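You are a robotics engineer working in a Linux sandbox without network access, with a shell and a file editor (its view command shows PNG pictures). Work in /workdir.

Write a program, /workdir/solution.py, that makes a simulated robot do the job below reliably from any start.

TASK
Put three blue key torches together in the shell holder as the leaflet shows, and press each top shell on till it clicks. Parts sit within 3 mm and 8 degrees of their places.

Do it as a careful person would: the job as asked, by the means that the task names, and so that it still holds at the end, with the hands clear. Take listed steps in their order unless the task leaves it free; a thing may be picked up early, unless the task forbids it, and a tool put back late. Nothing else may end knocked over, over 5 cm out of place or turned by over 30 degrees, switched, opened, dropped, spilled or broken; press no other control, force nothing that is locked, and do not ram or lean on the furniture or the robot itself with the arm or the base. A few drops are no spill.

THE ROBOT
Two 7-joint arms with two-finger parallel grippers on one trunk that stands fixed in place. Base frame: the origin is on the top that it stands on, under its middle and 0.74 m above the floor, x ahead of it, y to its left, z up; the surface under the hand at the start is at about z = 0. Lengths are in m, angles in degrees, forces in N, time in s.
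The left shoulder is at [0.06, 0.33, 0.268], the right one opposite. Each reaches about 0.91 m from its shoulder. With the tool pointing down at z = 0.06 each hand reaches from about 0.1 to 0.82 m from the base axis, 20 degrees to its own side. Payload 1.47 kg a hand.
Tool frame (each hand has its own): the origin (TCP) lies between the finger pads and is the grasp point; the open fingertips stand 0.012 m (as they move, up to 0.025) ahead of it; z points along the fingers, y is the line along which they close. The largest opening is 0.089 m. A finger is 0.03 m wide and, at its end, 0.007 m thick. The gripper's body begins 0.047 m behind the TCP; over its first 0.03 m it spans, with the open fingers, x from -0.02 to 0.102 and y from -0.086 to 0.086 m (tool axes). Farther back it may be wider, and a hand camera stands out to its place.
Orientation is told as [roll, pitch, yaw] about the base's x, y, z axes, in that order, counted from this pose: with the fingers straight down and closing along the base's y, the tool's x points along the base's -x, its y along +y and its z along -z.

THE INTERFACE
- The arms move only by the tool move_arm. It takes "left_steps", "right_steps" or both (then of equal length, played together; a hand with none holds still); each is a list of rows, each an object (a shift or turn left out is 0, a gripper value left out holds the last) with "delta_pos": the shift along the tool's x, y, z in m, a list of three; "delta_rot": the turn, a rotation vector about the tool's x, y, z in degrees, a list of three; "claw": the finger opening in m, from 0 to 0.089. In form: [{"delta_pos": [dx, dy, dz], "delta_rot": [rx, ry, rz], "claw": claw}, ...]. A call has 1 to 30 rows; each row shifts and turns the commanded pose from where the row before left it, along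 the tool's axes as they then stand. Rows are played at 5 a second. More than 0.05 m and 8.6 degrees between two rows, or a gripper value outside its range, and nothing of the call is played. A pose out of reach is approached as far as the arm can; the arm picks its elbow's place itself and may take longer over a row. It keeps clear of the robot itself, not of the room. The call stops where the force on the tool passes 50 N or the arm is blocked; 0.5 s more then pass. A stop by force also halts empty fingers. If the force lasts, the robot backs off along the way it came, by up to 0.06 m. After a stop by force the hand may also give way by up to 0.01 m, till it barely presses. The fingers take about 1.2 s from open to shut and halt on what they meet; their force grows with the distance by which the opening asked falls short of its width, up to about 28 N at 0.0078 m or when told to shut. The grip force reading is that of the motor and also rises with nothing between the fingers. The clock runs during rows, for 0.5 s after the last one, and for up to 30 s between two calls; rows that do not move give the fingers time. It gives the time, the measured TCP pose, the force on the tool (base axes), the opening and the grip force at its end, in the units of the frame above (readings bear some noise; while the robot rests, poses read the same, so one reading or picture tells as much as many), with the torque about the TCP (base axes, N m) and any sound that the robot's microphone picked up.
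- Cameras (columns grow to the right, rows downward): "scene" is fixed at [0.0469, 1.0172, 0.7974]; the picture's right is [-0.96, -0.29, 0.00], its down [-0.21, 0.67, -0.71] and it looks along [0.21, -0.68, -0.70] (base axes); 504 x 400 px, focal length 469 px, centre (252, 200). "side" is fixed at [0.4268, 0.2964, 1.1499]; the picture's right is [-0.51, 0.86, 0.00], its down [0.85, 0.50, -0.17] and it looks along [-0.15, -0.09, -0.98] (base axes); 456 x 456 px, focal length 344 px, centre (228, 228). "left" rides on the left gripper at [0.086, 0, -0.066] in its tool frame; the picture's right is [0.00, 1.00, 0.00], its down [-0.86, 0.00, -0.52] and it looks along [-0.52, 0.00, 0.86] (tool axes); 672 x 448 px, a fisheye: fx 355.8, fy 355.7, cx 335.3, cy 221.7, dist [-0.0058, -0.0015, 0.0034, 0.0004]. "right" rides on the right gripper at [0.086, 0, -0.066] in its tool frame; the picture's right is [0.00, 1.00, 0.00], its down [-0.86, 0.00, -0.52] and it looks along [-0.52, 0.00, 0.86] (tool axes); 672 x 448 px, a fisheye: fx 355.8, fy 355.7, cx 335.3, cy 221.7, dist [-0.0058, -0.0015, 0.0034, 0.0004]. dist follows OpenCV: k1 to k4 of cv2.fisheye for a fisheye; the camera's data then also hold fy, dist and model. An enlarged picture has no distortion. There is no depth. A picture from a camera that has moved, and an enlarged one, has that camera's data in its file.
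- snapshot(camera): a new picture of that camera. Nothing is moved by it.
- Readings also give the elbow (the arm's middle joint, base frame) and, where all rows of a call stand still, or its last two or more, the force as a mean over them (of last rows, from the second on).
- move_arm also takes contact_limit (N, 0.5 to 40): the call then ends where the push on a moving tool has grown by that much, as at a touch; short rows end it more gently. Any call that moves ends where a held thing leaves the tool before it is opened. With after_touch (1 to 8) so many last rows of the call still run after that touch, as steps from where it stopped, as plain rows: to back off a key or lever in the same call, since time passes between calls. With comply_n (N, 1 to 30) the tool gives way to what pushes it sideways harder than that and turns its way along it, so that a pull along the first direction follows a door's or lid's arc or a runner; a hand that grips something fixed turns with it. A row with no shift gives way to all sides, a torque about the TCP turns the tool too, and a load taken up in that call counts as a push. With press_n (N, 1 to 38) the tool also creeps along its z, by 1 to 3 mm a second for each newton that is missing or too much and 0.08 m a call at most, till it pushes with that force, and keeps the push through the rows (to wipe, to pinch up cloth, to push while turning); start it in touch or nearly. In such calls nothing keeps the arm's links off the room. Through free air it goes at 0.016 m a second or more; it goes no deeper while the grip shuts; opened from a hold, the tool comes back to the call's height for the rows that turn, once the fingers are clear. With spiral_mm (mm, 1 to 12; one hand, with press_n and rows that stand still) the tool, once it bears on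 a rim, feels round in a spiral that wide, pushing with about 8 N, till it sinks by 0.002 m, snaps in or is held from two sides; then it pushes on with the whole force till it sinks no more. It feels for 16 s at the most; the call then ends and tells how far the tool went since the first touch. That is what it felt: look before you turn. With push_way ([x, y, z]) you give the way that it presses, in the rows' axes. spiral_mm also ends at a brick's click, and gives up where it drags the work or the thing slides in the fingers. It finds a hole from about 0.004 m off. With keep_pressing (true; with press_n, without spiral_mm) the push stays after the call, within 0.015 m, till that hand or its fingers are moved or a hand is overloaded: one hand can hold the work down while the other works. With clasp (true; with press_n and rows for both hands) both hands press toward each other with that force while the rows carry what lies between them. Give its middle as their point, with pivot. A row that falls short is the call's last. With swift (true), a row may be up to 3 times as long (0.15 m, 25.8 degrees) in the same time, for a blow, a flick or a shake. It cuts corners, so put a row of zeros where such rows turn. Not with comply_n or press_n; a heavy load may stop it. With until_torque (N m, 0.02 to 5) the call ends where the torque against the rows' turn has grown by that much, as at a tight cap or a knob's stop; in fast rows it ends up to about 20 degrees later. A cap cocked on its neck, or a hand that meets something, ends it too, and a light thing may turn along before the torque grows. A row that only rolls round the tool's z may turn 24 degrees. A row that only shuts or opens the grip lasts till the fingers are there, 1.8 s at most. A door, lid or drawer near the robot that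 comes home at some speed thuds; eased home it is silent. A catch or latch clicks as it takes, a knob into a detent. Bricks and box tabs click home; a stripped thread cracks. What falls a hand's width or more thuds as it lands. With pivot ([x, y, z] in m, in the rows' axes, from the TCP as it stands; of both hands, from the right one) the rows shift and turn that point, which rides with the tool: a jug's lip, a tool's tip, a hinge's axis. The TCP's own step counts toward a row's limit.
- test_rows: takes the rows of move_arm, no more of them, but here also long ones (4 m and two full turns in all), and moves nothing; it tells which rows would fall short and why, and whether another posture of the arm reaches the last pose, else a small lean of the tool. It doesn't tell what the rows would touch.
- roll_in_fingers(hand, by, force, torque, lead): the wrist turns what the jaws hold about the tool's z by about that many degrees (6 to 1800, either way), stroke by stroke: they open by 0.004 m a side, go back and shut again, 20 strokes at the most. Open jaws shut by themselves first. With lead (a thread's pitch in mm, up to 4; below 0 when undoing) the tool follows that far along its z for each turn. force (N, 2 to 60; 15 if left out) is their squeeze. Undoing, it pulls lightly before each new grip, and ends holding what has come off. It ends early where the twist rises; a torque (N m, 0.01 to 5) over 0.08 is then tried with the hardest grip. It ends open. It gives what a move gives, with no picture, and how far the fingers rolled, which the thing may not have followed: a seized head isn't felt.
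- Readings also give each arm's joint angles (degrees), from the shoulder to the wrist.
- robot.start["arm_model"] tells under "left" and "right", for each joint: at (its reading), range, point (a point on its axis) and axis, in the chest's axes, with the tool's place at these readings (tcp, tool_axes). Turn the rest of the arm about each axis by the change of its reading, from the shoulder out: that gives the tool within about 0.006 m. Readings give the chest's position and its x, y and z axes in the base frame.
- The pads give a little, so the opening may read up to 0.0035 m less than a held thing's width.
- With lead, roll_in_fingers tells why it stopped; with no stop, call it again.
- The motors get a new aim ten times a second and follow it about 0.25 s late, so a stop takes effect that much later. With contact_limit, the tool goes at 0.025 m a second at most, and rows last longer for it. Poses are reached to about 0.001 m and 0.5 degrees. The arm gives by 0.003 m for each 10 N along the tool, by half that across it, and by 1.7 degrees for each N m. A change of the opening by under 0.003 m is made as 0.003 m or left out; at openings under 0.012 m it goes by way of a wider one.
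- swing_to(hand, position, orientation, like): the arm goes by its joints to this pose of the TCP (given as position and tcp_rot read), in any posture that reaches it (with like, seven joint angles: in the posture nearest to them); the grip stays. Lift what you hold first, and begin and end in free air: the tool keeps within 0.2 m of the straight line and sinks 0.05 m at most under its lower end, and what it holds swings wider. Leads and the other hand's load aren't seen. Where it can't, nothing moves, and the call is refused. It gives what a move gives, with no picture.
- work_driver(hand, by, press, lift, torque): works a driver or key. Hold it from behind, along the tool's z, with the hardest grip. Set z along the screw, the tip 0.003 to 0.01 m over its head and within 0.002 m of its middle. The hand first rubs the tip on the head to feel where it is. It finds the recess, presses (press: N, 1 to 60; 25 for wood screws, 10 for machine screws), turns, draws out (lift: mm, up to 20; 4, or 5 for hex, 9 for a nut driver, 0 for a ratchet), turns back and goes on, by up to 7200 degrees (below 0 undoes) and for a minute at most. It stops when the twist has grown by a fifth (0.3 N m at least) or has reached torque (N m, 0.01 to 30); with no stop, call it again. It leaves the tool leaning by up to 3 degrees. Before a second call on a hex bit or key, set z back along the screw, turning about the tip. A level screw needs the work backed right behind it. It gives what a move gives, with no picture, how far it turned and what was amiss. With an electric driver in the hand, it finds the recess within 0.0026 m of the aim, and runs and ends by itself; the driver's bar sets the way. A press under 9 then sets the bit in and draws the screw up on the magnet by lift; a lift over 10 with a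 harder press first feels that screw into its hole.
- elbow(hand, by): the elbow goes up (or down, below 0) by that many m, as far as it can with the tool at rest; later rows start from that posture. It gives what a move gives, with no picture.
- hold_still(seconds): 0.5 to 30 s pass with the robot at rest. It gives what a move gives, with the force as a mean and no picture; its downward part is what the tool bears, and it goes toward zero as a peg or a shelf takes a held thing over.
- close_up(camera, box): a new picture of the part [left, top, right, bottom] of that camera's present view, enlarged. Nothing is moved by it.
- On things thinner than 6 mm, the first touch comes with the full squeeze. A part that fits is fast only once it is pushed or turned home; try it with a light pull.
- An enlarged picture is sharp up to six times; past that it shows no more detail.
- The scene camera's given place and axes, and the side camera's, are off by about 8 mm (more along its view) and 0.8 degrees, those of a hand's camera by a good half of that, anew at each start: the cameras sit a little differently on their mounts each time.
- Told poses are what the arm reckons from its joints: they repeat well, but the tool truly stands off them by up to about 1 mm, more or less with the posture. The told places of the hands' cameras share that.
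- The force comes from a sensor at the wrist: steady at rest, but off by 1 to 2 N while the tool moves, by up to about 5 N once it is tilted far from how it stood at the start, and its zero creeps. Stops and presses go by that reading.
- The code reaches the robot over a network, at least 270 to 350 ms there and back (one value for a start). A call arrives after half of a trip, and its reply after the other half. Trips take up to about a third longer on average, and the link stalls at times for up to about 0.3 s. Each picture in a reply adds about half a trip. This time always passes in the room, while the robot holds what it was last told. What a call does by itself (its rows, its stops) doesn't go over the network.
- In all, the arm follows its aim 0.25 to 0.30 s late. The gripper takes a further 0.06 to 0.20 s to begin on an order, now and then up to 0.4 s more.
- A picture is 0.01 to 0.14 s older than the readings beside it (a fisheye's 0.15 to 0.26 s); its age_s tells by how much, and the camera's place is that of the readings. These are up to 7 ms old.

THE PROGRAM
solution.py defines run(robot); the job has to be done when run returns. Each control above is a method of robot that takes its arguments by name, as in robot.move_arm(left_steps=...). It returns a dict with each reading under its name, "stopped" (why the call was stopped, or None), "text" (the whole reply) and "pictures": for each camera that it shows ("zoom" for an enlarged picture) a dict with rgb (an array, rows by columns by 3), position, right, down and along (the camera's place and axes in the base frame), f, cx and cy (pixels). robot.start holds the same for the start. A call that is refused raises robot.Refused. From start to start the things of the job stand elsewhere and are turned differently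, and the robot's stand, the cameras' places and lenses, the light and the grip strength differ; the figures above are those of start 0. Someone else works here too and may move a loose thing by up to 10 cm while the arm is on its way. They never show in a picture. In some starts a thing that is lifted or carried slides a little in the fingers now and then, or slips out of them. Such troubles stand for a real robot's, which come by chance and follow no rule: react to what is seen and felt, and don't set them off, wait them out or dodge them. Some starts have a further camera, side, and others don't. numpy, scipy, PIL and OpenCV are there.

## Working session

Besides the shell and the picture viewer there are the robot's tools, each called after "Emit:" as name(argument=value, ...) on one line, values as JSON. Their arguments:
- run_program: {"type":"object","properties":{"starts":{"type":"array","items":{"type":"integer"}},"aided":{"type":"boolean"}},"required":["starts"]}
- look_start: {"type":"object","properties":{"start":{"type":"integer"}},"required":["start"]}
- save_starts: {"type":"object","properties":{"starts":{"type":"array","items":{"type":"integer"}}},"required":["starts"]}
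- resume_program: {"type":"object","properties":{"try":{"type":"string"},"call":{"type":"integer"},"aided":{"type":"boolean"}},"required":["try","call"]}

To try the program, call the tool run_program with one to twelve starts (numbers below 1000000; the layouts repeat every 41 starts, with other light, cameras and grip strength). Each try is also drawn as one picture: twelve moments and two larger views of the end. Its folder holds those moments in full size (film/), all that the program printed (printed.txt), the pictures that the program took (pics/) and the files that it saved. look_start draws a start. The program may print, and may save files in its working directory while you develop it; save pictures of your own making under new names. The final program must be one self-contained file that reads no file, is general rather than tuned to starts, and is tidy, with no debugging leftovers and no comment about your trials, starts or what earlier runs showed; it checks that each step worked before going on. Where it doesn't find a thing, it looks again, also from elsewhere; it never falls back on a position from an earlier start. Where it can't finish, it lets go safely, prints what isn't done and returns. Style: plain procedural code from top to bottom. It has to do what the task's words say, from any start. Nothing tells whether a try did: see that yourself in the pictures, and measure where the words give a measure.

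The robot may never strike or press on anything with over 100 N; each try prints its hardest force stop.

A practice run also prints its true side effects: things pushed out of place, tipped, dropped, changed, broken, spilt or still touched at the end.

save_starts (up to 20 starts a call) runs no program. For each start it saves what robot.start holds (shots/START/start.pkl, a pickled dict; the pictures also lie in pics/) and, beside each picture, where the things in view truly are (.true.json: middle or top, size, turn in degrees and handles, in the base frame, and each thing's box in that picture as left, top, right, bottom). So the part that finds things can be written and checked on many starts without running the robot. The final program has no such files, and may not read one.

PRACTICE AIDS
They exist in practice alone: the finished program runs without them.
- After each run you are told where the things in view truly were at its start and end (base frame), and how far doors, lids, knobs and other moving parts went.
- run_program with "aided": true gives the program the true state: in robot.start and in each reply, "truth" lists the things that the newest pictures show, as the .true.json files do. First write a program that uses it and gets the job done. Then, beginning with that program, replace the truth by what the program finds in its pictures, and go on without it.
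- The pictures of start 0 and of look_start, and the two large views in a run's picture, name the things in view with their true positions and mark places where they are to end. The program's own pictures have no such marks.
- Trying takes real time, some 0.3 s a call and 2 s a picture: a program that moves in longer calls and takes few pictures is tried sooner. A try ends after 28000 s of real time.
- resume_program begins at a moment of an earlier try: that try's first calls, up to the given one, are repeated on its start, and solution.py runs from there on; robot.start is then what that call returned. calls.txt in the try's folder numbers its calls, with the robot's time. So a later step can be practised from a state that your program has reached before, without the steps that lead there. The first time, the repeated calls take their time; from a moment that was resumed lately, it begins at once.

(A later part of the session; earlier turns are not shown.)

```bash
cd /workdir && sed -n 1561,2050p solution.py
```

```text
    move(arm, [drawn_back(arm['aim'], 5), drawn_back(arm['aim'], 14), clear_above(arm, arm['aim'], arm['gap'])], 12)


def holds(way):
    return max(way['width'] - 4.5, 0.5) < way['arm']['gap'] < way['span'] + 2.5


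def let_go(way, slack=5):
    arm = way['arm']
    set_fingers(arm, max(way['span'], arm['gap']) + slack)
    arm['load'] = arm['load'][:0]
    rise(arm)


def look_again(world, arm, thing):
    """Measure a loose part from close by. Returns how far it lies from where it was thought to be, or None."""
    model, leeway = KINDS[thing['kind']]['model'], PERCHED if thing.get('perched') else ON_MAT
    view = close_view(arm, points_of(thing), 12)
    clear = [screened(view, neighbours(world, thing))]
    results = [best_fit(model, clear, [thing['pose']], leeway)]
    results += [refine(model, clear, pose, leeway, (0.4, 0.2)) for reach, swing, count in ((4, 5, 1), (12, 180, 2))
                for pose, _ in locate(model, view, thing['pose'], reach, swing, leeway, count)]
    pose, found = max(results, key=lambda result: result[1] + 0.05 * (max(gap_between(thing['pose'], result[0])) < 6))
    if found < 0.42:
        return None
    off = max(gap_between(thing['pose'], pose))
    thing['pose'] = pose
    return off


def approach(world, thing, way):
    """Bring the hand over the part and look at it again. Returns whether it still lies as it was thought to."""
    arm, tool = way['arm'], thing['pose'] @ way['pose']
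    if not travel(world, arm, clear_above(arm, tool, way['gap']), min(way['gap'] + 20, WIDEST)):
        arm['failed'] += [tool, tool]
        return False
    off = look_again(world, arm, thing)
    if off is None:
        arm['failed'].append(tool)
        find_again(world, arm, thing)
    return off is not None and off <= 5


def shove(world, thing, way):
    """Push the part along the table, and see where it has got to."""
    if not approach(world, thing, way):
        return
    arm, tool = way['arm'], thing['pose'] @ way['pose']
    goal = shift(*way['step'] * (1 + 4 / norm(way['step']))) @ tool
    move(arm, [raised(tool, 30)], claw=way['gap'])
    stuck = lower(arm, tool, (14, 5, 0), 3) > 2
    stuck = stuck or all(move(arm, [goal], 5, contact_limit=6) for _ in range(2))
    arm['failed'] += [tool] * stuck
    step = (arm['pose'] - tool)[:3, 3] * [1, 1, 0]
    back = -4 * step / max(norm(step), 4)
    move(arm, [shift(*back) @ arm['pose']])
    rise(arm)
    thing['pose'] = shift(*step + back) @ thing['pose']
    travel(world, arm, lookout(world, arm, points_of(thing).mean(0), 200, polar(arm, arm['pose'])[3], 20), WIDEST)
    if look_again(world, arm, thing) is None:
        find_again(world, arm, thing)


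def take(world, thing, way):
    """Look at the part again, grip it and lift it. Returns whether the hand holds it."""
    if not approach(world, thing, way):
        return False
    arm, tool = way['arm'], thing['pose'] @ way['pose']
    move(arm, [drawn_back(tool, 30)], claw=way['gap'])
    left = lower(arm, tool, (14, 5), 4)
    floor, underside = floor_under(world, points_of(thing).mean(0)), points_of(thing)[:, 2].min()
    if lowest(tool, way['width']) < floor + 3.5 and underside < floor + 2.5 and left < 6.5:
        # So near to what the part lies on, the height is felt.
        left = lower(arm, tool, (-9,), 2)
        left = left + lowest(tool, arm['gap']) - underside if left > -8 else 0
        move(arm, [raised(tool, left)])
    elif left < 6.5:
        left = lower(arm, tool, (0,), 2.5)
    arrived = left < 3.5 and norm((arm['pose'] - tool)[:2, 3]) < 2.5
    if arrived:
        set_fingers(arm, max(way['width'] - 8, 0))
    if not (arrived and holds(way)):
        arm['failed'].append(tool)
        let_go(way, way['gap'] - max(way['span'], arm['gap']))
        return False
    way.update(taken=arm['pose'], held=inverse(arm['pose']) @ thing['pose'])
    arm['load'] = apply(way['held'], KINDS[thing['kind']]['model']['points'])
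    thing['perched'] = False
    rise(arm)
    return still_held(world, thing, way)


def still_held(world, thing, way):
    """Whether the part is still between the fingers; if it isn't, it is looked for."""
    arm = way['arm']
    thing['pose'] = arm['pose'] @ way['held']
    if holds(way):
        return True
    let_go(way)
    find_again(world, arm, thing)
    return False


def measure_held(thing, way):
    """See how the part lies in the fingers now. Returns whether it was seen.

    Along the line of sight, a small part's place is hardly told by the picture.
    """
    arm, model = way['arm'], KINDS[thing['kind']]['model']
    thing['pose'] = arm['pose'] @ way['held']
    views = [close_view(arm, points_of(thing), 8)]
    tips = shift(apply(way['held'], middle_of(model))[0], 0, tip_ahead(way['width']) - 4)
    x, _, z = (tips - arm['eye'])[:3, 3]
    axes = arm['pose'] @ tips @ turn(y=np.degrees(np.arctan2(x, z)))
    for slides, tilts in (((0, 2, -2, 4, -4), (0,)), ((0, 2.5, -2.5, 5, -5, 8, -8), (0, 12, -12, 24, -24))):
        guesses = [axes @ shift(x) @ turn(y=tilt) @ inverse(axes) @ thing['pose'] for x in slides for tilt in tilts]
        pose, found = best_fit(model, views, guesses, (3, 1, size_of(model) ** 2 / 500, 2, 8, 2), axes)
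        if found > 0.56:
            break
    if found > 0.4:
        thing['pose'], way['held'] = pose, inverse(arm['pose']) @ pose
    return found > 0.4


def lay_down(world, thing, way, seat):
    """Put the held part on a free place of the table, or else back where it was taken."""
    arm = way['arm']
    for seats in ([seat], [seat], [], [], None):
        stop = None if seats is None else stop_for(world, thing, way, seats)
        if stop is None and seats is not None:
            continue
        tool = way['taken'] if stop is None else stop @ way['release']
        if travel(world, arm, clear_above(arm, tool, arm['gap']), step=25):
            if not move(arm, [drawn_back(tool, 30)], 12) and lower(arm, tool, (12, 5), 4) < 7:
                lower(arm, tool, (-6,), 2)
        if not still_held(world, thing, way):
            return
        if stop is None or gap_between(arm['pose'], tool)[0] < 22:
            if stop is not None:
                thing['pose'] = stop @ way['rest']
            let_go(way)
            return
        arm['failed'] += [tool, tool]
        rise(arm)


# ------------------------------------------------------------------ putting a part in

IN_NEST = (2, 2, 1.5, 0.4, 0.4, 1.5)
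# For each kind of part: how far over its seat it meets the first thing that could stop it, how low in
# the torch the fingertips can go, how far it may drop into its seat, and how far it may sit off the pads' place.
SEATING = {
    'bottom shell': (9, 1, 3, 6), 'cell module': (6, RIM, 3, 4), 'reflector': (8, RIM, 4.5, 5),
    'button': (4, RIM, 3.3, 1.5), 'swivel ring': (4, 2, 0, 6), 'top shell': (4, RIM - 3, 0, 6)}
# Where to aim beside the seat, along and across the part, in one try after another.
NUDGES = [(0, 0), (0, 0.5), (0, -0.5), (0, 0), (-0.7, 0), (0.7, 0)]


def vantage(world, thing, way, seat, points):
    """A pose near the seat, with the tool turned as for it, from which the camera sees these points."""
    arm = way['arm']
    above = clear_above(arm, seat @ way['pose'], arm['gap'])
    choices = []
    for x in (0, -20, -40, -60):
        for y in (0, 35, -35, 70, -70):
            tool = above @ shift(x, y)
            if in_reach(arm, tool, 3) and room_left(world, apply(tool, np.vstack([hand_points(60), arm['load']]))) > 6:
                view = screened(dict(outlook(arm, tool), **arm['lens']), [dict(thing, pose=tool @ way['held'])])
                choices.append((share_in_sight(view, points) - np.hypot(x, y) / 400, tool))
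    return max(choices, key=lambda choice: choice[0], default=(0, above))[1]


def measure_nest(world, view, nest):
    """The pose of the torch in this nest: that of its bottom shell, or of the outline printed for it; or None."""
    parts = parts_in(world, nest)
    shell = parts.pop('bottom shell', None)
    model, pose = (KINDS['bottom shell']['model'], shell['pose']) if shell else (NEST, nest_pose(world, nest))
    guesses = [pose @ shift(x, y) for x, y in ((0, 0), (2, 0), (-2, 0), (0, 1.6), (0, -1.6))]
    seen, found = best_fit(model, [screened(view, parts.values())], guesses, IN_NEST)
    if found < 0.4:
        return None
    if shell:
        shell['pose'] = seen
    return seen


def unrolled(kind, pose):
    """A pose in a part's frame, less its roll about the torch's axis if the part may turn freely about that."""
    return turn(x=-np.degrees(np.arctan(pose[2, 1] / pose[1, 1])) * (kind in ('reflector', 'swivel ring'))) @ pose


def height_to_spare(thing, way):
    """How far over its seat the part will be when the fingertips meet the torch; None if the grip has gone astray."""
    kind, grip = thing['kind'], unrolled(thing['kind'], inverse(way['held']))
    _, floor, drop, leeway = SEATING[kind]
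    askew = kind == 'swivel ring' and abs(way['held'][1, 2]) > 0.09
    spare = max(floor - apply(KINDS[kind]['seat'] @ grip, hand_points(way['width']))[:, 2].min(), 0)
    slide = (apply(grip, [0, 0, 25]) - apply(way['pose'], [0, 0, 25]))[0]
    return None if askew or spare > drop or not -6 < slide < leeway or gap_between(grip, way['pose'])[1] > 16 else spare


def put_in(world, thing, way, nest):
    """Lower the held part into its seat and let go. If it won't go in, it is laid on the table."""
    arm, kind = way['arm'], thing['kind']
    torch = nest_pose(world, nest)
    outline = apply(torch, NEST['points'])
    for nudge in NUDGES:
        arrived = travel(world, arm, vantage(world, thing, way, torch @ KINDS[kind]['seat'], outline), step=25)
        if not still_held(world, thing, way):
            return
        if not arrived:
            arm['failed'].append(torch @ KINDS[kind]['seat'] @ way['pose'])
            break
        spare = height_to_spare(thing, way) if measure_held(thing, way) else None
        seen = measure_nest(world, screened(close_view(arm, outline, 8), [thing]), nest)
        if spare is None or seen is None:
            break
        seat, gap = seen @ KINDS[kind]['seat'], arm['gap']
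        tool, entry = seat @ shift(*nudge) @ unrolled(kind, inverse(way['held'])), SEATING[kind][0]
        move(arm, [at_height(tool, arm['pose'][2, 3]), raised(tool, entry + 14)], 15)
        if not still_held(world, thing, way):
            return
        left = lower(arm, tool, (entry + 8, entry + 4.5, entry + 1.5), 3)
        if abs(arm['gap'] - gap) > 0.25 and holds(way):
            # The part has slid in the fingers since it was measured.
            rise(arm)
            continue
        if left < entry + 3:
            left = lower(arm, tool, (-3,))
        if kind == 'cell module' and spare + 1.6 < left < entry + 3:
            play(arm, [{}] * 5, press_n=6, spiral_mm=3)
            arm['aim'] = arm['pose']
            left = arm['pose'][2, 3] - tool[2, 3]
        if left < spare + (2.9 if kind == 'top shell' else 1.6) or not holds(way):
            if kind == 'top shell' and holds(way):
                thing['clicked'] = push(arm, 12)
            thing.update(pose=seat, nest=nest)
            let_go(way, 2.4 if kind == 'button' else 5)
            return
        rise(arm)
    way.update(release_for(kind, inverse(way['held']), way['width']))
    lay_down(world, thing, way, torch @ KINDS[kind]['seat'])
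    if parts_in(world, nest):
        inspect(world, arm, nest)


def push(arm, force):
    """Press down from where the tool touches, up to this force. Returns whether that clicked.

    The arm yields by turning at its shoulder. It is aimed along that turn, or the fingers would drag the work.
    """
    x, y, z = arm['pose'][:3, 3] - arm['shoulder']
    along = np.array([x * z, y * z, -x * x - y * y]) / (x * x + y * y)
    move(arm, [shift(*force * along) @ arm['pose']], 1.6, contact_limit=force)
    heard = ' '.join(line for line in arm['text'].splitlines() if line.startswith('heard'))
    return 'snap' in heard or 'click' in heard


def press_shut(world, arm, nest):
    """Press the top shell on with the shut fingertips. One that won't click is taken off again."""
    top = parts_in(world, nest)['top shell']
    yaw = 180 * round((yaw_of(arm['pose'] @ DOWN) - yaw_of(top['pose'])) / 180)
    for x, force in ((-6, 32), (-6, 38), (-24, 38), (24, 38)):
        tool = top['pose'] @ hand_pose(x, 1.65, 2 * RIM + tip_ahead(0), yaw)
        travel(world, arm, clear_above(arm, raised(tool, 8), 0), 0)
        move(arm, [raised(tool, 9)])
        lower(arm, tool, (-4,))
        top['clicked'] = push(arm, force) or top.get('clicked')
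        rise(arm)
        if top['clicked']:
            return
    seat = top['pose']
    top.update(pose=raised(seat, 3), perched=True)
    del top['nest']
    for way in ways_to_take(world, top, other_grips('top shell', top['pose']))[:1]:
        if take(world, top, way):
            lay_down(world, top, way, seat)


def seat_of(world, thing):
    """Where a part of a torch should be."""
    shell = parts_in(world, thing['nest'])['bottom shell']
    return nest_pose(world, thing['nest']) if thing is shell else shell['pose'] @ KINDS[thing['kind']]['seat']


def square_up(world, thing):
    """Bring a part of a torch back in line by shutting the fingers where it should be."""
    kind = thing['kind']
    thing['pose'] = seat_of(world, thing)
    for way in ways_to_take(world, thing, seat_grips(kind))[:1]:
        arm, tool = way['arm'], thing['pose'] @ way['pose']
        gap = way['width'] + 16 if kind in ('bottom shell', 'swivel ring') else way['gap']
        if travel(world, arm, clear_above(arm, tool, gap), gap):
            if lower(arm, tool, (14, 0), 4) < 3:
                set_fingers(arm, way['width'] - (kind != 'swivel ring'))
            let_go(way, min(gap - way['width'], 10))


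def true_up(world, nest):
    """Return whether the ring of this closed torch is in line; if it has swung aside, the fingers bring it back."""
    shell, top, ring = (parts_in(world, nest)[kind] for kind in ('bottom shell', 'top shell', 'swivel ring'))
    arm = nearest_arm(world, top['pose'][:3, 3])
    for again, (twist, pitch) in enumerate(((180, 31), (240, 20), (120, 20), (180, 10))):
        if again:
            square_up(world, ring)
        travel(world, arm, lookout(world, arm, apply(top['pose'], [-30, 0, RIM]), 150, twist, pitch), WIDEST)
        view = close_view(arm, np.vstack([points_of(top), points_of(ring)]), 6)
        guesses = [top['pose'] @ shift(0, y) for y in (0, 1.6, -1.6)]
        pose, found = best_fit(KINDS['top shell']['model'], [view], guesses, IN_NEST)
        if found > 0.42:
            top['pose'] = shell['pose'] = pose
        seat = seat_of(world, ring)
        guesses = [seat @ shift(17) @ turn(z=yaw) @ shift(-17) for yaw in (0, 4, -4, 8, -8)]
        pose, found = best_fit(KINDS['swivel ring']['model'], [screened(view, [top])], guesses, (2, 2, 1, 4, 4, 6))
        if found > 0.42 and abs(apply(inverse(seat) @ pose, [-8.2, 0, 0])[1]) < 1.9:
            return True
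    return False


def sits(world, thing, view):
    """Measure a part of a torch, and return whether it is in its place."""
    part, outer = KINDS[thing['kind']], thing['kind'] == 'bottom shell'
    seat = seat_of(world, thing)
    guesses = [thing['pose']] + [raised(seat, z) for z in (3, 6)]
    pose, found = best_fit(part['model'], [screened(view, neighbours(world, thing))], guesses, (2, 2, 2, 4, 4, 4))
    distance, angle = gap_between(shift(), unrolled(thing['kind'], inverse(seat) @ pose))
    good = found > 0.42 and (distance < 6 and angle < 3.5 if outer else distance < 2.6 and angle < 6)
    if found > 0.42 and not (good and outer):
        thing['pose'] = pose
    return good


def inspect(world, arm, nest):
    """Return whether the parts of this open torch sit in their places; those that don't count as loose again."""
    parts = parts_in(world, nest)
    shell, doubted = parts['bottom shell'], list(parts.values())
    twist = polar(arm, arm['pose'])[3]
    for again in (0, 1, 2):
        target = np.mean([points_of(thing).mean(0) for thing in doubted], 0)
        travel(world, arm, lookout(world, arm, target, 165, twist + again * (60 if twist < 180 else -60), 10 * again), WIDEST)
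        view = close_view(arm, np.vstack([points_of(thing) for thing in parts.values()]), 6)
        measure_nest(world, view, nest)
        if all(thing is not shell for thing in doubted) or sits(world, shell, view):
            doubted = [thing for thing in doubted if thing is not shell
                       and not sits(world, thing, close_view(arm, points_of(thing), 10) if again else view)]
            for thing in doubted * (again == 1):
                square_up(world, thing)
        elif again < 2:
            square_up(world, shell)
        if not doubted:
            return True
    for thing in doubted:
        thing['perched'] = True
        del thing['nest']
    return False


# ------------------------------------------------------------------ the job


def loose_parts(world, kind):
    return [thing for thing in world['things'] if thing['kind'] == kind and 'nest' not in thing]


def next_move(world, loose, nests):
    """The one of these parts that is easiest to bring to one of these nests, the way and the nest; or None.

    Where no grip serves at both ends, the way has a stop on the table. No part is put on top of its like.
    """
    kind = loose[0]['kind']
    seats = {nest: nest_pose(world, nest) @ KINDS[kind]['seat'] for nest in nests}
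    moves = []
    for thing in loose:
        others = [other for other in loose_parts(world, kind) if other is not thing]
        ways = [(direct_way(world, thing, seat), nest) for nest, seat in seats.items()
                if not any(overlap(dict(thing, pose=seat), other) for other in others)]
        ways = [(way, nest) for way, nest in ways if way]
        for way, nest in ways:
            # The farthest nest comes first, so that nothing is carried over finished work.
            farther = norm((seats[nest] - thing['pose'])[:2, 3]) - norm((world['holder'] - thing['pose'])[:2, 3])
            moves.append((way['price'] + len(ways) + 3 * thing.get('tries', 0) - farther / 80, thing, way, nest))
    for _, thing, way, nest in sorted(moves, key=lambda move: move[0]):
        if allowed(world, thing, way):
            return thing, way, nest
    relays = [(thing, way) for thing in loose
              for way in ways_to_take(world, thing, other_grips(kind, thing['pose'], True))[:60]]
    relays.sort(key=lambda relay: relay[1]['price'] + 3 * relay[0].get('tries', 0))
    for thing, way in islice((relay for relay in relays if allowed(world, *relay)), 16):
        for nest in nests:
            if stop_for(world, thing, way, [seats[nest]]) is not None:
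                return thing, way, nest
    return None


def nests_lacking(world, kind):
    """The nests that hold all the parts before this kind, and not this one."""
    before = list(KINDS)[:list(KINDS).index(kind)]
    held = [parts_in(world, nest) for nest in range(3)]
    return [nest for nest in range(3) if kind not in held[nest] and all(other in held[nest] for other in before)]


def advance(world, kind):
    """Bring one part of this kind nearer to its seat. Returns whether there was anything to try."""
    if not loose_parts(world, kind):
        seek(world, world['arms'][0], kind, world['holder'][:3, 3], np.inf)
    loose = loose_parts(world, kind)
    on_holder = [thing for thing in loose
                 if floor_under(world, points_of(thing).mean(0)) == PLATE and thing.get('tries', 0) < 4]
    choices = (next_move(world, group, nests_lacking(world, kind)) for group in (on_holder, loose) if group)
    choice = next(filter(None, choices), None)
    if choice is None or choice[1]['price'] > 18:
        # A part that is hemmed in is first pushed into the open.
        shoves = sorted(((thing, way) for thing in loose for way in ways_to_shove(world, thing)[:12]),
                        key=lambda pair: pair[1]['price'])
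        for thing, way in shoves:
            if (choice is None or way['price'] + 6 < choice[1]['price']) and allowed(world, thing, way):
                shove(world, thing, way)
                return True
    if choice is None:
        return False
    thing, way, nest = choice
    if kind == 'top shell' and 'release' not in way and not inspect(world, way['arm'], nest):
        return True
    thing['tries'] = thing.get('tries', 0) + 1
    if take(world, thing, way):
        if 'release' in way:
            lay_down(world, thing, way, nest_pose(world, nest) @ KINDS[kind]['seat'])
            thing['tries'] -= 1
        else:
            put_in(world, thing, way, nest)
    if 'nest' in thing and kind == 'top shell':
        press_shut(world, way['arm'], nest)
    elif 'nest' in thing:
        inspect(world, way['arm'], nest)
    return True


def forget(world, kind):
    """Forget the loose parts of this kind and the grips that failed, so that they are seen and tried afresh."""
    world['things'] = [thing for thing in world['things'] if thing['kind'] != kind or 'nest' in thing]
    for arm in world['arms']:
        arm['failed'] = []


def assemble(world):
    """Put in the parts, kind after kind, going back to any that has left its seat."""
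    moves_left = dict.fromkeys(KINDS, 36)
    while True:
        kind = next((kind for kind in KINDS if moves_left[kind] > 0 and nests_lacking(world, kind)), None)
        if kind is None:
            return
        moves_left[kind] -= 1
        if not advance(world, kind):
            moves_left[kind] -= 8
            forget(world, kind)
            survey(world, True)


def finish(world):
    """Put down what a hand still holds, check the torches, tell what isn't done, and take the hands clear."""
    for arm in world['arms']:
        if len(arm['load']):
            lower(arm, at_height(arm['pose'], 0), (-1,), 3)
            let_go(dict(arm=arm, span=0))
    for nest in range(3):
        lacking = [kind for kind in KINDS if kind not in parts_in(world, nest)]
        if lacking:
            print('Not done: torch %d lacks its %s.' % (nest + 1, ', '.join(lacking)))
        elif not true_up(world, nest):
            print('Not done: the ring of torch %d is out of line.' % (nest + 1))
    for arm in world['arms']:
        park(world, arm)


def run(robot):
    world = dict(arms=[new_arm(robot, hand) for hand in ('left', 'right')], things=[], trays=[],
                 holder=None, leaflet=None, wall=None)
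    try:
        if take_stock(world):
            assemble(world)
        else:
            print('Not done: the holder was not found.')
    except robot.Refused as refusal:
        print('Stopped, as the robot refused a call:', refusal)
    finish(world)
```

Emit:
run_program(starts=[205,210,215,220,225,230,237,238,239,243])

```text
start 205: the program ran to its end; ended at 1455 s after 657 calls; force stops 0; side effects: none; picture: runs/097_start205/film.png
truly, at the start (base frame, m): bottom shell middle [0.3, 0.538, 0.01], turned 149.0 degrees; cell module middle [0.462, 0.151, 0.009], turned 101.0 degrees; lamp reflector middle [0.245, 0.347, 0.012], turned -34.0 degrees; large button middle [0.395, 0.118, 0.004], turned 59.0 degrees; swivel ring middle [0.268, 0.071, 0.013], turned 0.0 degrees; bottom shell middle [0.493, 0.687, 0.01], turned -55.0 degrees; cell module middle [0.174, 0.293, 0.009], turned 59.0 degrees; lamp reflector middle [0.161, 0.054, 0.012], turned 130.0 degrees; large button middle [0.161, 0.561, 0.004], turned 88.0 degrees; swivel ring middle [0.268, 0.015, 0.013], turned 0.0 degrees; bottom shell middle [0.421, 0.503, 0.01], turned 121.0 degrees; cell module middle [0.114, 0.612, 0.009], turned 92.0 degrees; lamp reflector middle [0.451, -0.148, 0.012], turned 31.0 degrees; large button middle [0.149, 0.477, 0.004], turned -86.0 degrees; swivel ring middle [0.268, -0.041, 0.013], turned 0.0 degrees; top shell middle [0.179, 0.201, 0.008], turned -159.0 degrees
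truly, at the end (base frame, m): bottom shell middle [0.384, 0.273, 0.018], turned 0.0 degrees; cell module middle [0.377, 0.347, 0.024], turned 1.0 degrees; lamp reflector middle [0.416, 0.19, 0.024], turned 0.0 degrees; large button middle [0.392, 0.366, 0.024], turned -39.0 degrees; swivel ring middle [0.324, 0.189, 0.024], turned 1.0 degrees; bottom shell middle [0.385, 0.352, 0.018], turned 1.0 degrees; cell module middle [0.376, 0.268, 0.024], turned 0.0 degrees; lamp reflector middle [0.414, 0.27, 0.024], turned 1.0 degrees; swivel ring middle [0.323, 0.271, 0.024], turned 0.0 degrees; bottom shell middle [0.385, 0.192, 0.018], turned 1.0 degrees; cell module middle [0.377, 0.186, 0.024], turned 1.0 degrees; lamp reflector middle [0.415, 0.35, 0.024], turned 1.0 degrees; large button middle [0.392, 0.286, 0.024], turned -39.0 degrees; swivel ring middle [0.324, 0.35, 0.024], turned 1.0 degrees; top shell middle [0.385, 0.192, 0.032], turned 1.0 degrees; top shell middle [0.384, 0.273, 0.032], turned 0.0 degrees

start 210: the program ran to its end; ended at 1140 s after 540 calls; force stops 0; side effects: none; picture: runs/097_start210/film.png
truly, at the start (base frame, m): bottom shell middle [0.129, 0.689, 0.01], turned 20.0 degrees; cell module middle [0.469, 0.361, 0.009], turned 71.0 degrees; lamp reflector middle [0.165, 0.393, 0.012], turned -180.0 degrees; large button middle [0.342, 0.602, 0.004], turned -125.0 degrees; swivel ring middle [0.286, 0.121, 0.013], turned 1.0 degrees; bottom shell middle [0.244, 0.589, 0.01], turned -110.0 degrees; cell module middle [0.287, 0.68, 0.009], turned -130.0 degrees; lamp reflector middle [0.302, -0.075, 0.011], turned 82.0 degrees; large button middle [0.226, 0.813, 0.004], turned 82.0 degrees; swivel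 ring middle [0.287, 0.065, 0.013], turned 1.0 degrees; bottom shell middle [0.594, 0.712, 0.01], turned -80.0 degrees; cell module middle [0.429, 0.618, 0.009], turned 105.0 degrees; lamp reflector middle [0.145, 0.036, 0.012], turned -9.0 degrees; large button middle [0.239, 0.502, 0.004], turned -72.0 degrees; swivel ring middle [0.289, 0.009, 0.013], turned 1.0 degrees; top shell middle [0.607, 0.086, 0.008], turned 88.0 degrees
truly, at the end (base frame, m): bottom shell middle [0.384, 0.293, 0.018], turned 1.0 degrees; cell module middle [0.375, 0.368, 0.024], turned 0.0 degrees; large button middle [0.392, 0.465, 0.024], turned -39.0 degrees; swivel ring middle [0.323, 0.291, 0.024], turned 2.0 degrees; bottom shell middle [0.385, 0.452, 0.018], turned 1.0 degrees; cell module middle [0.377, 0.446, 0.024], turned 1.0 degrees; lamp reflector middle [0.415, 0.45, 0.024], turned 1.0 degrees; swivel ring middle [0.323, 0.372, 0.024], turned 0.0 degrees; bottom shell middle [0.383, 0.373, 0.018], turned 0.0 degrees; cell module middle [0.376, 0.287, 0.024], turned 1.0 degrees; lamp reflector middle [0.414, 0.37, 0.024], turned 0.0 degrees; large button middle [0.391, 0.386, 0.024], turned -39.0 degrees; swivel ring middle [0.323, 0.449, 0.024], turned 2.0 degrees; top shell middle [0.384, 0.293, 0.032], turned 1.0 degrees; top shell middle [0.385, 0.452, 0.032], turned 1.0 degrees; top shell middle [0.383, 0.373, 0.032], turned 0.0 degrees

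start 215: the program ran to its end; ended at 1347 s after 620 calls; force stops 0; side effects: none; picture: runs/097_start215/film.png
truly, at the start (base frame, m): bottom shell middle [0.194, 0.268, 0.01], turned -34.0 degrees; cell module middle [0.18, 0.001, 0.009], turned -136.0 degrees; lamp reflector middle [0.247, -0.063, 0.012], turned -136.0 degrees; large button middle [0.255, -0.021, 0.004], turned 63.0 degrees; swivel ring middle [0.275, -0.231, 0.013], turned 4.0 degrees; bottom shell middle [0.507, 0.254, 0.01], turned -23.0 degrees; cell module middle [0.304, 0.169, 0.009], turned -96.0 degrees; lamp reflector middle [0.126, -0.253, 0.012], turned -9.0 degrees; large button middle [0.201, 0.092, 0.004], turned 145.0 degrees; swivel ring middle [0.278, -0.286, 0.013], turned 4.0 degrees; bottom shell middle [0.399, 0.161, 0.01], turned 97.0 degrees; cell module middle [0.497, 0.117, 0.009], turned 48.0 degrees; lamp reflector middle [0.485, -0.104, 0.012], turned -53.0 degrees; large button middle [0.255, 0.411, 0.004], turned -44.0 degrees; swivel ring middle [0.282, -0.342, 0.013], turned 4.0 degrees; top shell middle [0.07, -0.15, 0.008], turned 24.0 degrees
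truly, at the end (base frame, m): bottom shell middle [0.385, 0.052, 0.018], turned 1.0 degrees; cell module middle [0.377, 0.046, 0.024], turned 1.0 degrees; lamp reflector middle [0.416, 0.05, 0.024], turned 2.0 degrees; large button middle [0.393, 0.065, 0.024], turned -37.0 degrees; swivel ring middle [0.324, -0.03, 0.024], turned 0.0 degrees; bottom shell middle [0.385, -0.028, 0.018], turned 1.0 degrees; cell module middle [0.377, -0.113, 0.024], turned 1.0 degrees; lamp reflector middle [0.415, -0.111, 0.024], turned 1.0 degrees; large button middle [0.392, -0.095, 0.024], turned -37.0 degrees; swivel ring middle [0.324, 0.049, 0.024], turned 0.0 degrees; bottom shell middle [0.385, -0.108, 0.018], turned 1.0 degrees; cell module middle [0.377, -0.033, 0.024], turned 1.0 degrees; lamp reflector middle [0.415, -0.031, 0.024], turned 2.0 degrees; large button middle [0.393, -0.015, 0.024], turned -38.0 degrees; swivel ring middle [0.324, -0.11, 0.024], turned 0.0 degrees; top shell middle [0.385, -0.108, 0.032], turned 1.0 degrees

start 220: the program ran to its end; ended at 1204 s after 557 calls; force stops 0; side effects: none; picture: runs/097_start220/film.png
truly, at the start (base frame, m): bottom shell middle [0.448, 0.164, 0.01], turned 74.0 degrees; cell module middle [0.214, -0.105, 0.009], turned -53.0 degrees; lamp reflector middle [0.103, -0.019, 0.012], turned -41.0 degrees; large button middle [0.247, -0.039, 0.004], turned -178.0 degrees; swivel ring middle [0.268, -0.232, 0.013], turned -4.0 degrees; bottom shell middle [0.448, 0.372, 0.01], turned 59.0 degrees; cell module middle [0.306, 0.38, 0.009], turned -113.0 degrees; lamp reflector middle [0.244, 0.03, 0.012], turned -144.0 degrees; large button middle [0.169, 0.211, 0.004], turned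 91.0 degrees; swivel ring middle [0.264, -0.288, 0.013], turned -4.0 degrees; bottom shell middle [0.334, 0.183, 0.01], turned -171.0 degrees; cell module middle [0.258, 0.263, 0.009], turned -15.0 degrees; lamp reflector middle [0.153, -0.088, 0.012], turned 31.0 degrees; large button middle [0.148, 0.107, 0.004], turned 145.0 degrees; swivel ring middle [0.261, -0.344, 0.013], turned -4.0 degrees; top shell middle [0.409, -0.239, 0.008], turned -4.0 degrees
truly, at the end (base frame, m): bottom shell middle [0.385, -0.027, 0.018], turned 1.0 degrees; cell module middle [0.377, 0.048, 0.024], turned -1.0 degrees; lamp reflector middle [0.415, -0.03, 0.024], turned 1.0 degrees; large button middle [0.392, 0.066, 0.024], turned -38.0 degrees; swivel ring middle [0.324, 0.051, 0.024], turned 5.0 degrees; bottom shell middle [0.385, 0.054, 0.018], turned -1.0 degrees; cell module middle [0.377, -0.113, 0.024], turned 0.0 degrees; lamp reflector middle [0.415, -0.11, 0.024], turned 0.0 degrees; large button middle [0.393, -0.015, 0.024], turned -37.0 degrees; swivel ring middle [0.323, -0.109, 0.024], turned 1.0 degrees; bottom shell middle [0.384, -0.107, 0.018], turned 0.0 degrees; cell module middle [0.377, -0.033, 0.024], turned 1.0 degrees; lamp reflector middle [0.415, 0.05, 0.024], turned 1.0 degrees; swivel ring middle [0.324, -0.029, 0.024], turned 1.0 degrees; top shell middle [0.385, 0.054, 0.032], turned 0.0 degrees; top shell middle [0.385, -0.027, 0.032], turned 1.0 degrees

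start 225: the program ran to its end; ended at 1482 s after 655 calls; force stops 0; side effects: none; picture: runs/097_start225/film.png
truly, at the start (base frame, m): bottom shell middle [0.193, 0.277, 0.01], turned -159.0 degrees; cell module middle [0.38, 0.027, 0.009], turned 147.0 degrees; lamp reflector middle [0.465, -0.132, 0.012], turned -7.0 degrees; large button middle [0.329, 0.587, 0.004], turned -157.0 degrees; swivel ring middle [0.347, -0.037, 0.013], turned 1.0 degrees; bottom shell middle [0.421, 0.505, 0.01], turned 178.0 degrees; cell module middle [0.514, 0.433, 0.009], turned -140.0 degrees; lamp reflector middle [0.162, 0.174, 0.012], turned 78.0 degrees; large button middle [0.276, 0.312, 0.004], turned 74.0 degrees; swivel ring middle [0.347, -0.093, 0.013], turned 1.0 degrees; bottom shell middle [0.244, 0.405, 0.01], turned 163.0 degrees; cell module middle [0.339, 0.417, 0.009], turned -91.0 degrees; lamp reflector middle [0.48, -0.187, 0.012], turned 88.0 degrees; large button middle [0.116, 0.473, 0.004], turned 16.0 degrees; swivel ring middle [0.348, -0.149, 0.013], turned 1.0 degrees; top shell middle [0.564, -0.191, 0.008], turned 66.0 degrees
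truly, at the end (base frame, m): bottom shell middle [0.385, 0.253, 0.018], turned 0.0 degrees; cell module middle [0.378, 0.167, 0.024], turned 1.0 degrees; lamp reflector middle [0.416, 0.249, 0.024], turned 1.0 degrees; large button middle [0.393, 0.106, 0.024], turned -39.0 degrees; swivel ring middle [0.324, 0.09, 0.024], turned 5.0 degrees; bottom shell middle [0.385, 0.093, 0.018], turned 1.0 degrees; cell module middle [0.378, 0.247, 0.024], turned 0.0 degrees; lamp reflector middle [0.415, 0.09, 0.024], turned -1.0 degrees; large button middle [0.394, 0.266, 0.024], turned -40.0 degrees; swivel ring middle [0.324, 0.171, 0.024], turned 3.0 degrees; bottom shell middle [0.385, 0.173, 0.018], turned 1.0 degrees; cell module middle [0.378, 0.087, 0.024], turned 0.0 degrees; lamp reflector middle [0.416, 0.17, 0.024], turned 0.0 degrees; large button middle [0.393, 0.185, 0.024], turned -38.0 degrees; swivel ring middle [0.324, 0.253, 0.024], turned -1.0 degrees; top shell middle [0.385, 0.253, 0.032], turned 0.0 degrees

start 230: the program ran to its end; ended at 1192 s after 556 calls; force stops 0; side effects: none; picture: runs/097_start230/film.png
truly, at the start (base frame, m): bottom shell middle [0.448, 0.265, 0.01], turned -10.0 degrees; cell module middle [0.274, 0.267, 0.009], turned 127.0 degrees; lamp reflector middle [0.154, -0.08, 0.012], turned -160.0 degrees; large button middle [0.302, 0.335, 0.004], turned -105.0 degrees; swivel ring middle [0.268, -0.129, 0.013], turned 0.0 degrees; bottom shell middle [0.396, 0.334, 0.01], turned 1.0 degrees; cell module middle [0.224, 0.19, 0.009], turned -111.0 degrees; lamp reflector middle [0.335, -0.363, 0.011], turned 151.0 degrees; large button middle [0.172, 0.23, 0.004], turned -22.0 degrees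; swivel ring middle [0.268, -0.185, 0.013], turned 0.0 degrees; bottom shell middle [0.505, 0.436, 0.01], turned 74.0 degrees; cell module middle [0.354, 0.45, 0.009], turned 82.0 degrees; lamp reflector middle [0.178, -0.176, 0.012], turned -38.0 degrees; large button middle [0.295, 0.416, 0.004], turned -57.0 degrees; swivel ring middle [0.268, -0.241, 0.013], turned 0.0 degrees; top shell middle [0.412, -0.157, 0.008], turned 127.0 degrees
truly, at the end (base frame, m): bottom shell middle [0.384, 0.153, 0.018], turned 0.0 degrees; cell module middle [0.377, 0.067, 0.024], turned 0.0 degrees; lamp reflector middle [0.415, 0.07, 0.024], turned 0.0 degrees; large button middle [0.392, 0.086, 0.024], turned -38.0 degrees; swivel ring middle [0.324, 0.071, 0.024], turned 2.0 degrees; bottom shell middle [0.384, -0.008, 0.018], turned 1.0 degrees; cell module middle [0.375, 0.148, 0.024], turned 0.0 degrees; lamp reflector middle [0.414, 0.15, 0.024], turned 0.0 degrees; large button middle [0.392, 0.166, 0.024], turned -38.0 degrees; swivel ring middle [0.323, 0.152, 0.024], turned 1.0 degrees; bottom shell middle [0.384, 0.073, 0.018], turned 0.0 degrees; cell module middle [0.377, -0.013, 0.024], turned 0.0 degrees; lamp reflector middle [0.415, -0.011, 0.024], turned 1.0 degrees; swivel ring middle [0.323, -0.01, 0.024], turned 1.0 degrees; top shell middle [0.384, 0.153, 0.032], turned 0.0 degrees; top shell middle [0.384, 0.073, 0.032], turned 0.0 degrees

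start 237: the program ran to its end; ended at 1447 s after 648 calls; force stops 0; side effects: none; picture: runs/097_start237/film.png
truly, at the start (base frame, m): bottom shell middle [0.158, 0.226, 0.01], turned -155.0 degrees; cell module middle [0.264, 0.235, 0.009], turned -102.0 degrees; lamp reflector middle [0.211, -0.065, 0.012], turned 58.0 degrees; large button middle [0.464, 0.001, 0.004], turned 126.0 degrees; swivel ring middle [0.228, -0.228, 0.013], turned 24.0 degrees; bottom shell middle [0.343, 0.257, 0.01], turned -134.0 degrees; cell module middle [0.198, 0.394, 0.009], turned -2.0 degrees; lamp reflector middle [0.628, -0.169, 0.012], turned -45.0 degrees; large button middle [0.243, 0.119, 0.004], turned 177.0 degrees; swivel ring middle [0.25, -0.279, 0.013], turned 24.0 degrees; bottom shell middle [0.351, 0.44, 0.01], turned -148.0 degrees; cell module middle [0.177, 0.087, 0.009], turned 16.0 degrees; lamp reflector middle [0.101, -0.011, 0.012], turned 62.0 degrees; large button middle [0.249, 0.059, 0.004], turned -124.0 degrees; swivel ring middle [0.273, -0.33, 0.013], turned 24.0 degrees; top shell middle [0.453, -0.155, 0.008], turned 91.0 degrees
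truly, at the end (base frame, m): bottom shell middle [0.384, 0.103, 0.018], turned 1.0 degrees; cell module middle [0.377, 0.016, 0.024], turned 1.0 degrees; lamp reflector middle [0.415, 0.1, 0.024], turned 1.0 degrees; large button middle [0.393, 0.035, 0.024], turned -39.0 degrees; swivel ring middle [0.324, -0.059, 0.024], turned -1.0 degrees; bottom shell middle [0.384, -0.058, 0.018], turned 0.0 degrees; cell module middle [0.377, 0.097, 0.024], turned 2.0 degrees; lamp reflector middle [0.416, 0.019, 0.024], turned 2.0 degrees; swivel ring middle [0.324, 0.021, 0.024], turned 0.0 degrees; bottom shell middle [0.385, 0.022, 0.018], turned 1.0 degrees; cell module middle [0.377, -0.063, 0.024], turned 0.0 degrees; lamp reflector middle [0.415, -0.061, 0.024], turned -1.0 degrees; large button middle [0.392, 0.116, 0.024], turned -38.0 degrees; swivel ring middle [0.323, 0.1, 0.024], turned 1.0 degrees; top shell middle [0.384, 0.103, 0.032], turned 1.0 degrees; top shell middle [0.385, 0.022, 0.032], turned 1.0 degrees

start 238: the program ran to its end; ended at 1744 s after 781 calls; force stops 0; side effects: none; picture: runs/097_start238/film.png
truly, at the start (base frame, m): bottom shell middle [0.139, 0.168, 0.01], turned 106.0 degrees; cell module middle [0.217, 0.081, 0.009], turned 77.0 degrees; lamp reflector middle [0.263, -0.311, 0.011], turned -41.0 degrees; large button middle [0.566, 0.46, 0.004], turned -69.0 degrees; swivel ring middle [0.289, -0.056, 0.013], turned -9.0 degrees; bottom shell middle [0.37, 0.335, 0.01], turned 33.0 degrees; cell module middle [0.543, 0.548, 0.009], turned 134.0 degrees; lamp reflector middle [0.361, -0.123, 0.013], turned 32.0 degrees; large button middle [0.203, 0.149, 0.004], turned -120.0 degrees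; swivel ring middle [0.28, -0.111, 0.013], turned -9.0 degrees; bottom shell middle [0.357, 0.427, 0.01], turned -174.0 degrees; cell module middle [0.29, 0.314, 0.009], turned -83.0 degrees; lamp reflector middle [0.139, 0.03, 0.012], turned -90.0 degrees; large button middle [0.239, 0.188, 0.004], turned -130.0 degrees; swivel ring middle [0.272, -0.166, 0.013], turned -9.0 degrees; top shell middle [0.375, -0.263, 0.008], turned 22.0 degrees
truly, at the end (base frame, m): bottom shell middle [0.384, 0.123, 0.018], turned 1.0 degrees; cell module middle [0.376, 0.198, 0.024], turned 0.0 degrees; lamp reflector middle [0.414, 0.2, 0.024], turned 1.0 degrees; large button middle [0.391, 0.136, 0.024], turned -38.0 degrees; swivel ring middle [0.325, 0.04, 0.024], turned 1.0 degrees; bottom shell middle [0.385, 0.042, 0.018], turned 1.0 degrees; cell module middle [0.377, 0.037, 0.024], turned 1.0 degrees; lamp reflector middle [0.416, 0.039, 0.024], turned 1.0 degrees; large button middle [0.391, 0.216, 0.024], turned 140.0 degrees; swivel ring middle [0.324, 0.12, 0.024], turned 3.0 degrees; bottom shell middle [0.383, 0.204, 0.018], turned 0.0 degrees; cell module middle [0.376, 0.118, 0.024], turned 1.0 degrees; lamp reflector middle [0.415, 0.121, 0.024], turned 0.0 degrees; large button middle [0.393, 0.055, 0.024], turned -37.0 degrees; swivel ring middle [0.323, 0.201, 0.024], turned 2.0 degrees; top shell middle [0.383, 0.204, 0.032], turned 0.0 degrees

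start 239: the program ran to its end; ended at 1229 s after 576 calls; force stops 0; side effects: none; picture: runs/097_start239/film.png
truly, at the start (base frame, m): bottom shell middle [0.365, 0.649, 0.01], turned -10.0 degrees; cell module middle [0.146, 0.27, 0.009], turned 176.0 degrees; lamp reflector middle [0.216, 0.165, 0.012], turned 74.0 degrees; large button middle [0.456, 0.486, 0.004], turned 54.0 degrees; swivel ring middle [0.198, 0.087, 0.013], turned -21.0 degrees; bottom shell middle [0.346, 0.468, 0.01], turned -16.0 degrees; cell module middle [0.218, 0.366, 0.009], turned -174.0 degrees; lamp reflector middle [0.473, 0.163, 0.012], turned -31.0 degrees; large button middle [0.461, 0.439, 0.004], turned -166.0 degrees; swivel ring middle [0.178, 0.035, 0.013], turned -21.0 degrees; bottom shell middle [0.107, 0.581, 0.01], turned 149.0 degrees; cell module middle [0.248, 0.423, 0.009], turned 64.0 degrees; lamp reflector middle [0.217, -0.114, 0.011], turned -118.0 degrees; large button middle [0.427, 0.716, 0.004], turned 114.0 degrees; swivel ring middle [0.159, -0.018, 0.013], turned -21.0 degrees; top shell middle [0.469, 0.251, 0.008], turned 100.0 degrees
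truly, at the end (base frame, m): bottom shell middle [0.384, 0.193, 0.018], turned 1.0 degrees; cell module middle [0.376, 0.347, 0.024], turned 1.0 degrees; lamp reflector middle [0.414, 0.271, 0.024], turned 1.0 degrees; large button middle [0.391, 0.286, 0.024], turned -38.0 degrees; swivel ring middle [0.323, 0.27, 0.024], turned 2.0 degrees; bottom shell middle [0.384, 0.273, 0.018], turned 1.0 degrees; cell module middle [0.376, 0.268, 0.024], turned 1.0 degrees; lamp reflector middle [0.414, 0.19, 0.024], turned 1.0 degrees; large button middle [0.391, 0.366, 0.024], turned -38.0 degrees; swivel ring middle [0.323, 0.35, 0.024], turned 2.0 degrees; bottom shell middle [0.384, 0.353, 0.018], turned 1.0 degrees; cell module middle [0.376, 0.187, 0.024], turned 1.0 degrees; lamp reflector middle [0.415, 0.351, 0.024], turned 0.0 degrees; large button middle [0.392, 0.206, 0.024], turned -36.0 degrees; swivel ring middle [0.323, 0.191, 0.024], turned 0.0 degrees; top shell middle [0.384, 0.273, 0.032], turned 1.0 degrees

start 243: the program ran to its end; ended at 1236 s after 551 calls; force stops 0; side effects: none; picture: runs/097_start243/film.png
truly, at the start (base frame, m): bottom shell middle [0.316, 0.267, 0.01], turned 87.0 degrees; cell module middle [0.543, 0.348, 0.009], turned -161.0 degrees; lamp reflector middle [0.185, -0.015, 0.012], turned -35.0 degrees; large button middle [0.201, -0.142, 0.004], turned -166.0 degrees; swivel ring middle [0.275, -0.222, 0.013], turned -24.0 degrees; bottom shell middle [0.466, 0.25, 0.01], turned -83.0 degrees; cell module middle [0.203, 0.26, 0.009], turned 105.0 degrees; lamp reflector middle [0.471, -0.343, 0.012], turned 35.0 degrees; large button middle [0.234, -0.031, 0.004], turned -91.0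 degrees; swivel ring middle [0.252, -0.273, 0.013], turned -24.0 degrees; bottom shell middle [0.467, 0.414, 0.01], turned -63.0 degrees; cell module middle [0.277, 0.149, 0.009], turned -173.0 degrees; lamp reflector middle [0.484, -0.114, 0.012], turned -66.0 degrees; large button middle [0.242, 0.044, 0.004], turned -5.0 degrees; swivel ring middle [0.23, -0.324, 0.013], turned -24.0 degrees; top shell middle [0.441, -0.223, 0.008], turned 173.0 degrees
truly, at the end (base frame, m): bottom shell middle [0.384, -0.107, 0.018], turned 0.0 degrees; cell module middle [0.377, -0.113, 0.024], turned 0.0 degrees; lamp reflector middle [0.415, -0.11, 0.024], turned 0.0 degrees; large button middle [0.393, 0.065, 0.024], turned -38.0 degrees; swivel ring middle [0.324, 0.05, 0.024], turned 2.0 degrees; bottom shell middle [0.385, 0.052, 0.018], turned 1.0 degrees; cell module middle [0.378, 0.047, 0.024], turned 1.0 degrees; lamp reflector middle [0.416, -0.03, 0.024], turned 1.0 degrees; large button middle [0.393, -0.015, 0.024], turned -39.0 degrees; swivel ring middle [0.324, -0.03, 0.024], turned 2.0 degrees; bottom shell middle [0.385, -0.028, 0.018], turned 1.0 degrees; cell module middle [0.377, -0.034, 0.024], turned 0.0 degrees; lamp reflector middle [0.415, 0.049, 0.024], turned 2.0 degrees; large button middle [0.392, -0.095, 0.024], turned -38.0 degrees; swivel ring middle [0.323, -0.109, 0.024], turned 1.0 degrees; top shell middle [0.385, 0.052, 0.032], turned 1.0 degrees
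```

```bash
cd /workdir && cat tools/ends.py && python tools/ends.py 097; for d in runs/097_*; do echo "$d: printed=[$(cat $d/printed.txt | head -5)] clicks=$(grep -ciE 'snap|click' $d/calls.txt)"; done; ls runs/097_start205; head -c 1500 runs/097_start205/calls.txt
```

```text
import cv2,glob,sys,numpy as np
out=[]
for d in sorted(glob.glob(f'/workdir/runs/{sys.argv[1]}_start*')):
    fs=sorted(glob.glob(d+'/pics/*zoom*.png'),key=lambda f:int(f.split('/')[-1].split('_')[0]))[-3:]
    ims=[cv2.resize(cv2.imread(f),(210,210),interpolation=cv2.INTER_AREA) for f in fs]
    row=np.hstack(ims); cv2.putText(row,d.split('_')[-1],(4,16),0,0.6,(0,255,255),2); out.append(row)
if len(out)%2: out.append(0*out[0])
cv2.imwrite('/workdir/v/m.png',np.vstack([np.hstack(out[i:i+2]) for i in range(0,len(out),2)]))
runs/097_start205: printed=[] clicks=11
runs/097_start210: printed=[] clicks=10
runs/097_start215: printed=[] clicks=21
runs/097_start220: printed=[] clicks=12
runs/097_start225: printed=[] clicks=13
runs/097_start230: printed=[] clicks=12
runs/097_start237: printed=[] clicks=15
runs/097_start238: printed=[] clicks=28
runs/097_start239: printed=[] clicks=11
runs/097_start243: printed=[] clicks=13
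calls.txt
film
film.png
pics
printed.txt
solution.py
1 0.3 s snapshot
2 0.7 s snapshot
3 1.9 s move_arm
4 3.0 s move_arm
5 4.3 s move_arm
6 5.9 s move_arm
7 12.8 s move_arm
8 14.7 s move_arm
9 21.5 s move_arm
10 23.4 s move_arm
11 23.7 s snapshot
12 26.1 s move_arm
13 26.3 s snapshot
14 28.8 s move_arm
15 29.0 s snapshot
16 32.5 s move_arm
17 35.0 s move_arm
18 41.8 s move_arm
19 45.3 s move_arm
20 45.6 s close_up
21 49.6 s move_arm
22 50.0 s close_up
23 53.1 s move_arm
24 56.0 s move_arm
25 58.8 s move_arm
26 62.6 s swing_to
27 66.1 s move_arm
28 66.5 s close_up
29 72.2 s move_arm
30 72.5 s close_up
31 75.5 s move_arm
32 75.8 s close_up
33 79.0 s move_arm
34 80.1 s move_arm
35 82.5 s move_arm
36 84.9 s swing_to
37 87.4 s move_arm
38 87.7 s close_up
39 89.8 s move_arm
40 90.2 s close_up
41 91.6 s move_arm
42 94.1 s move_arm
43 99.8 s move_arm
44 103.8 s move_arm
45 104.2 s close_up
46 108.7 s move_arm
47 109.1 s close_up
48 111.8 s move_arm
49 112.8 s move_arm
50 115.1 s move_arm
51 117.0 s swing_to
52 119.2 s move_arm
53 119.6 s close_up
54 124.5 s move_arm
55 124.8 s close_up
56 127.1 s move_arm
57 127.5 s close_up
58 131.0 s move_arm
59 131.3 s close_up
60 133.7 s move_arm
61 134.0 s close_up
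62 138.9 s move_arm
63 139.2 s snapshot
64 140.2 s close_up
65 142.7 s close_up
66 144.0 s close_up
67 146.4 s close_up
68 148.9 s close_up
69 153.9 s close_up
70 158.8 s close_up
71 163.8 s close_up
72 168.2 s close_up
73 173.1 s close_up
74 175.5 s close_up
75 178.9 s move_arm
76 179.2 s snapshot
77 180.1 s close_up
78 184.7 s close_u
```

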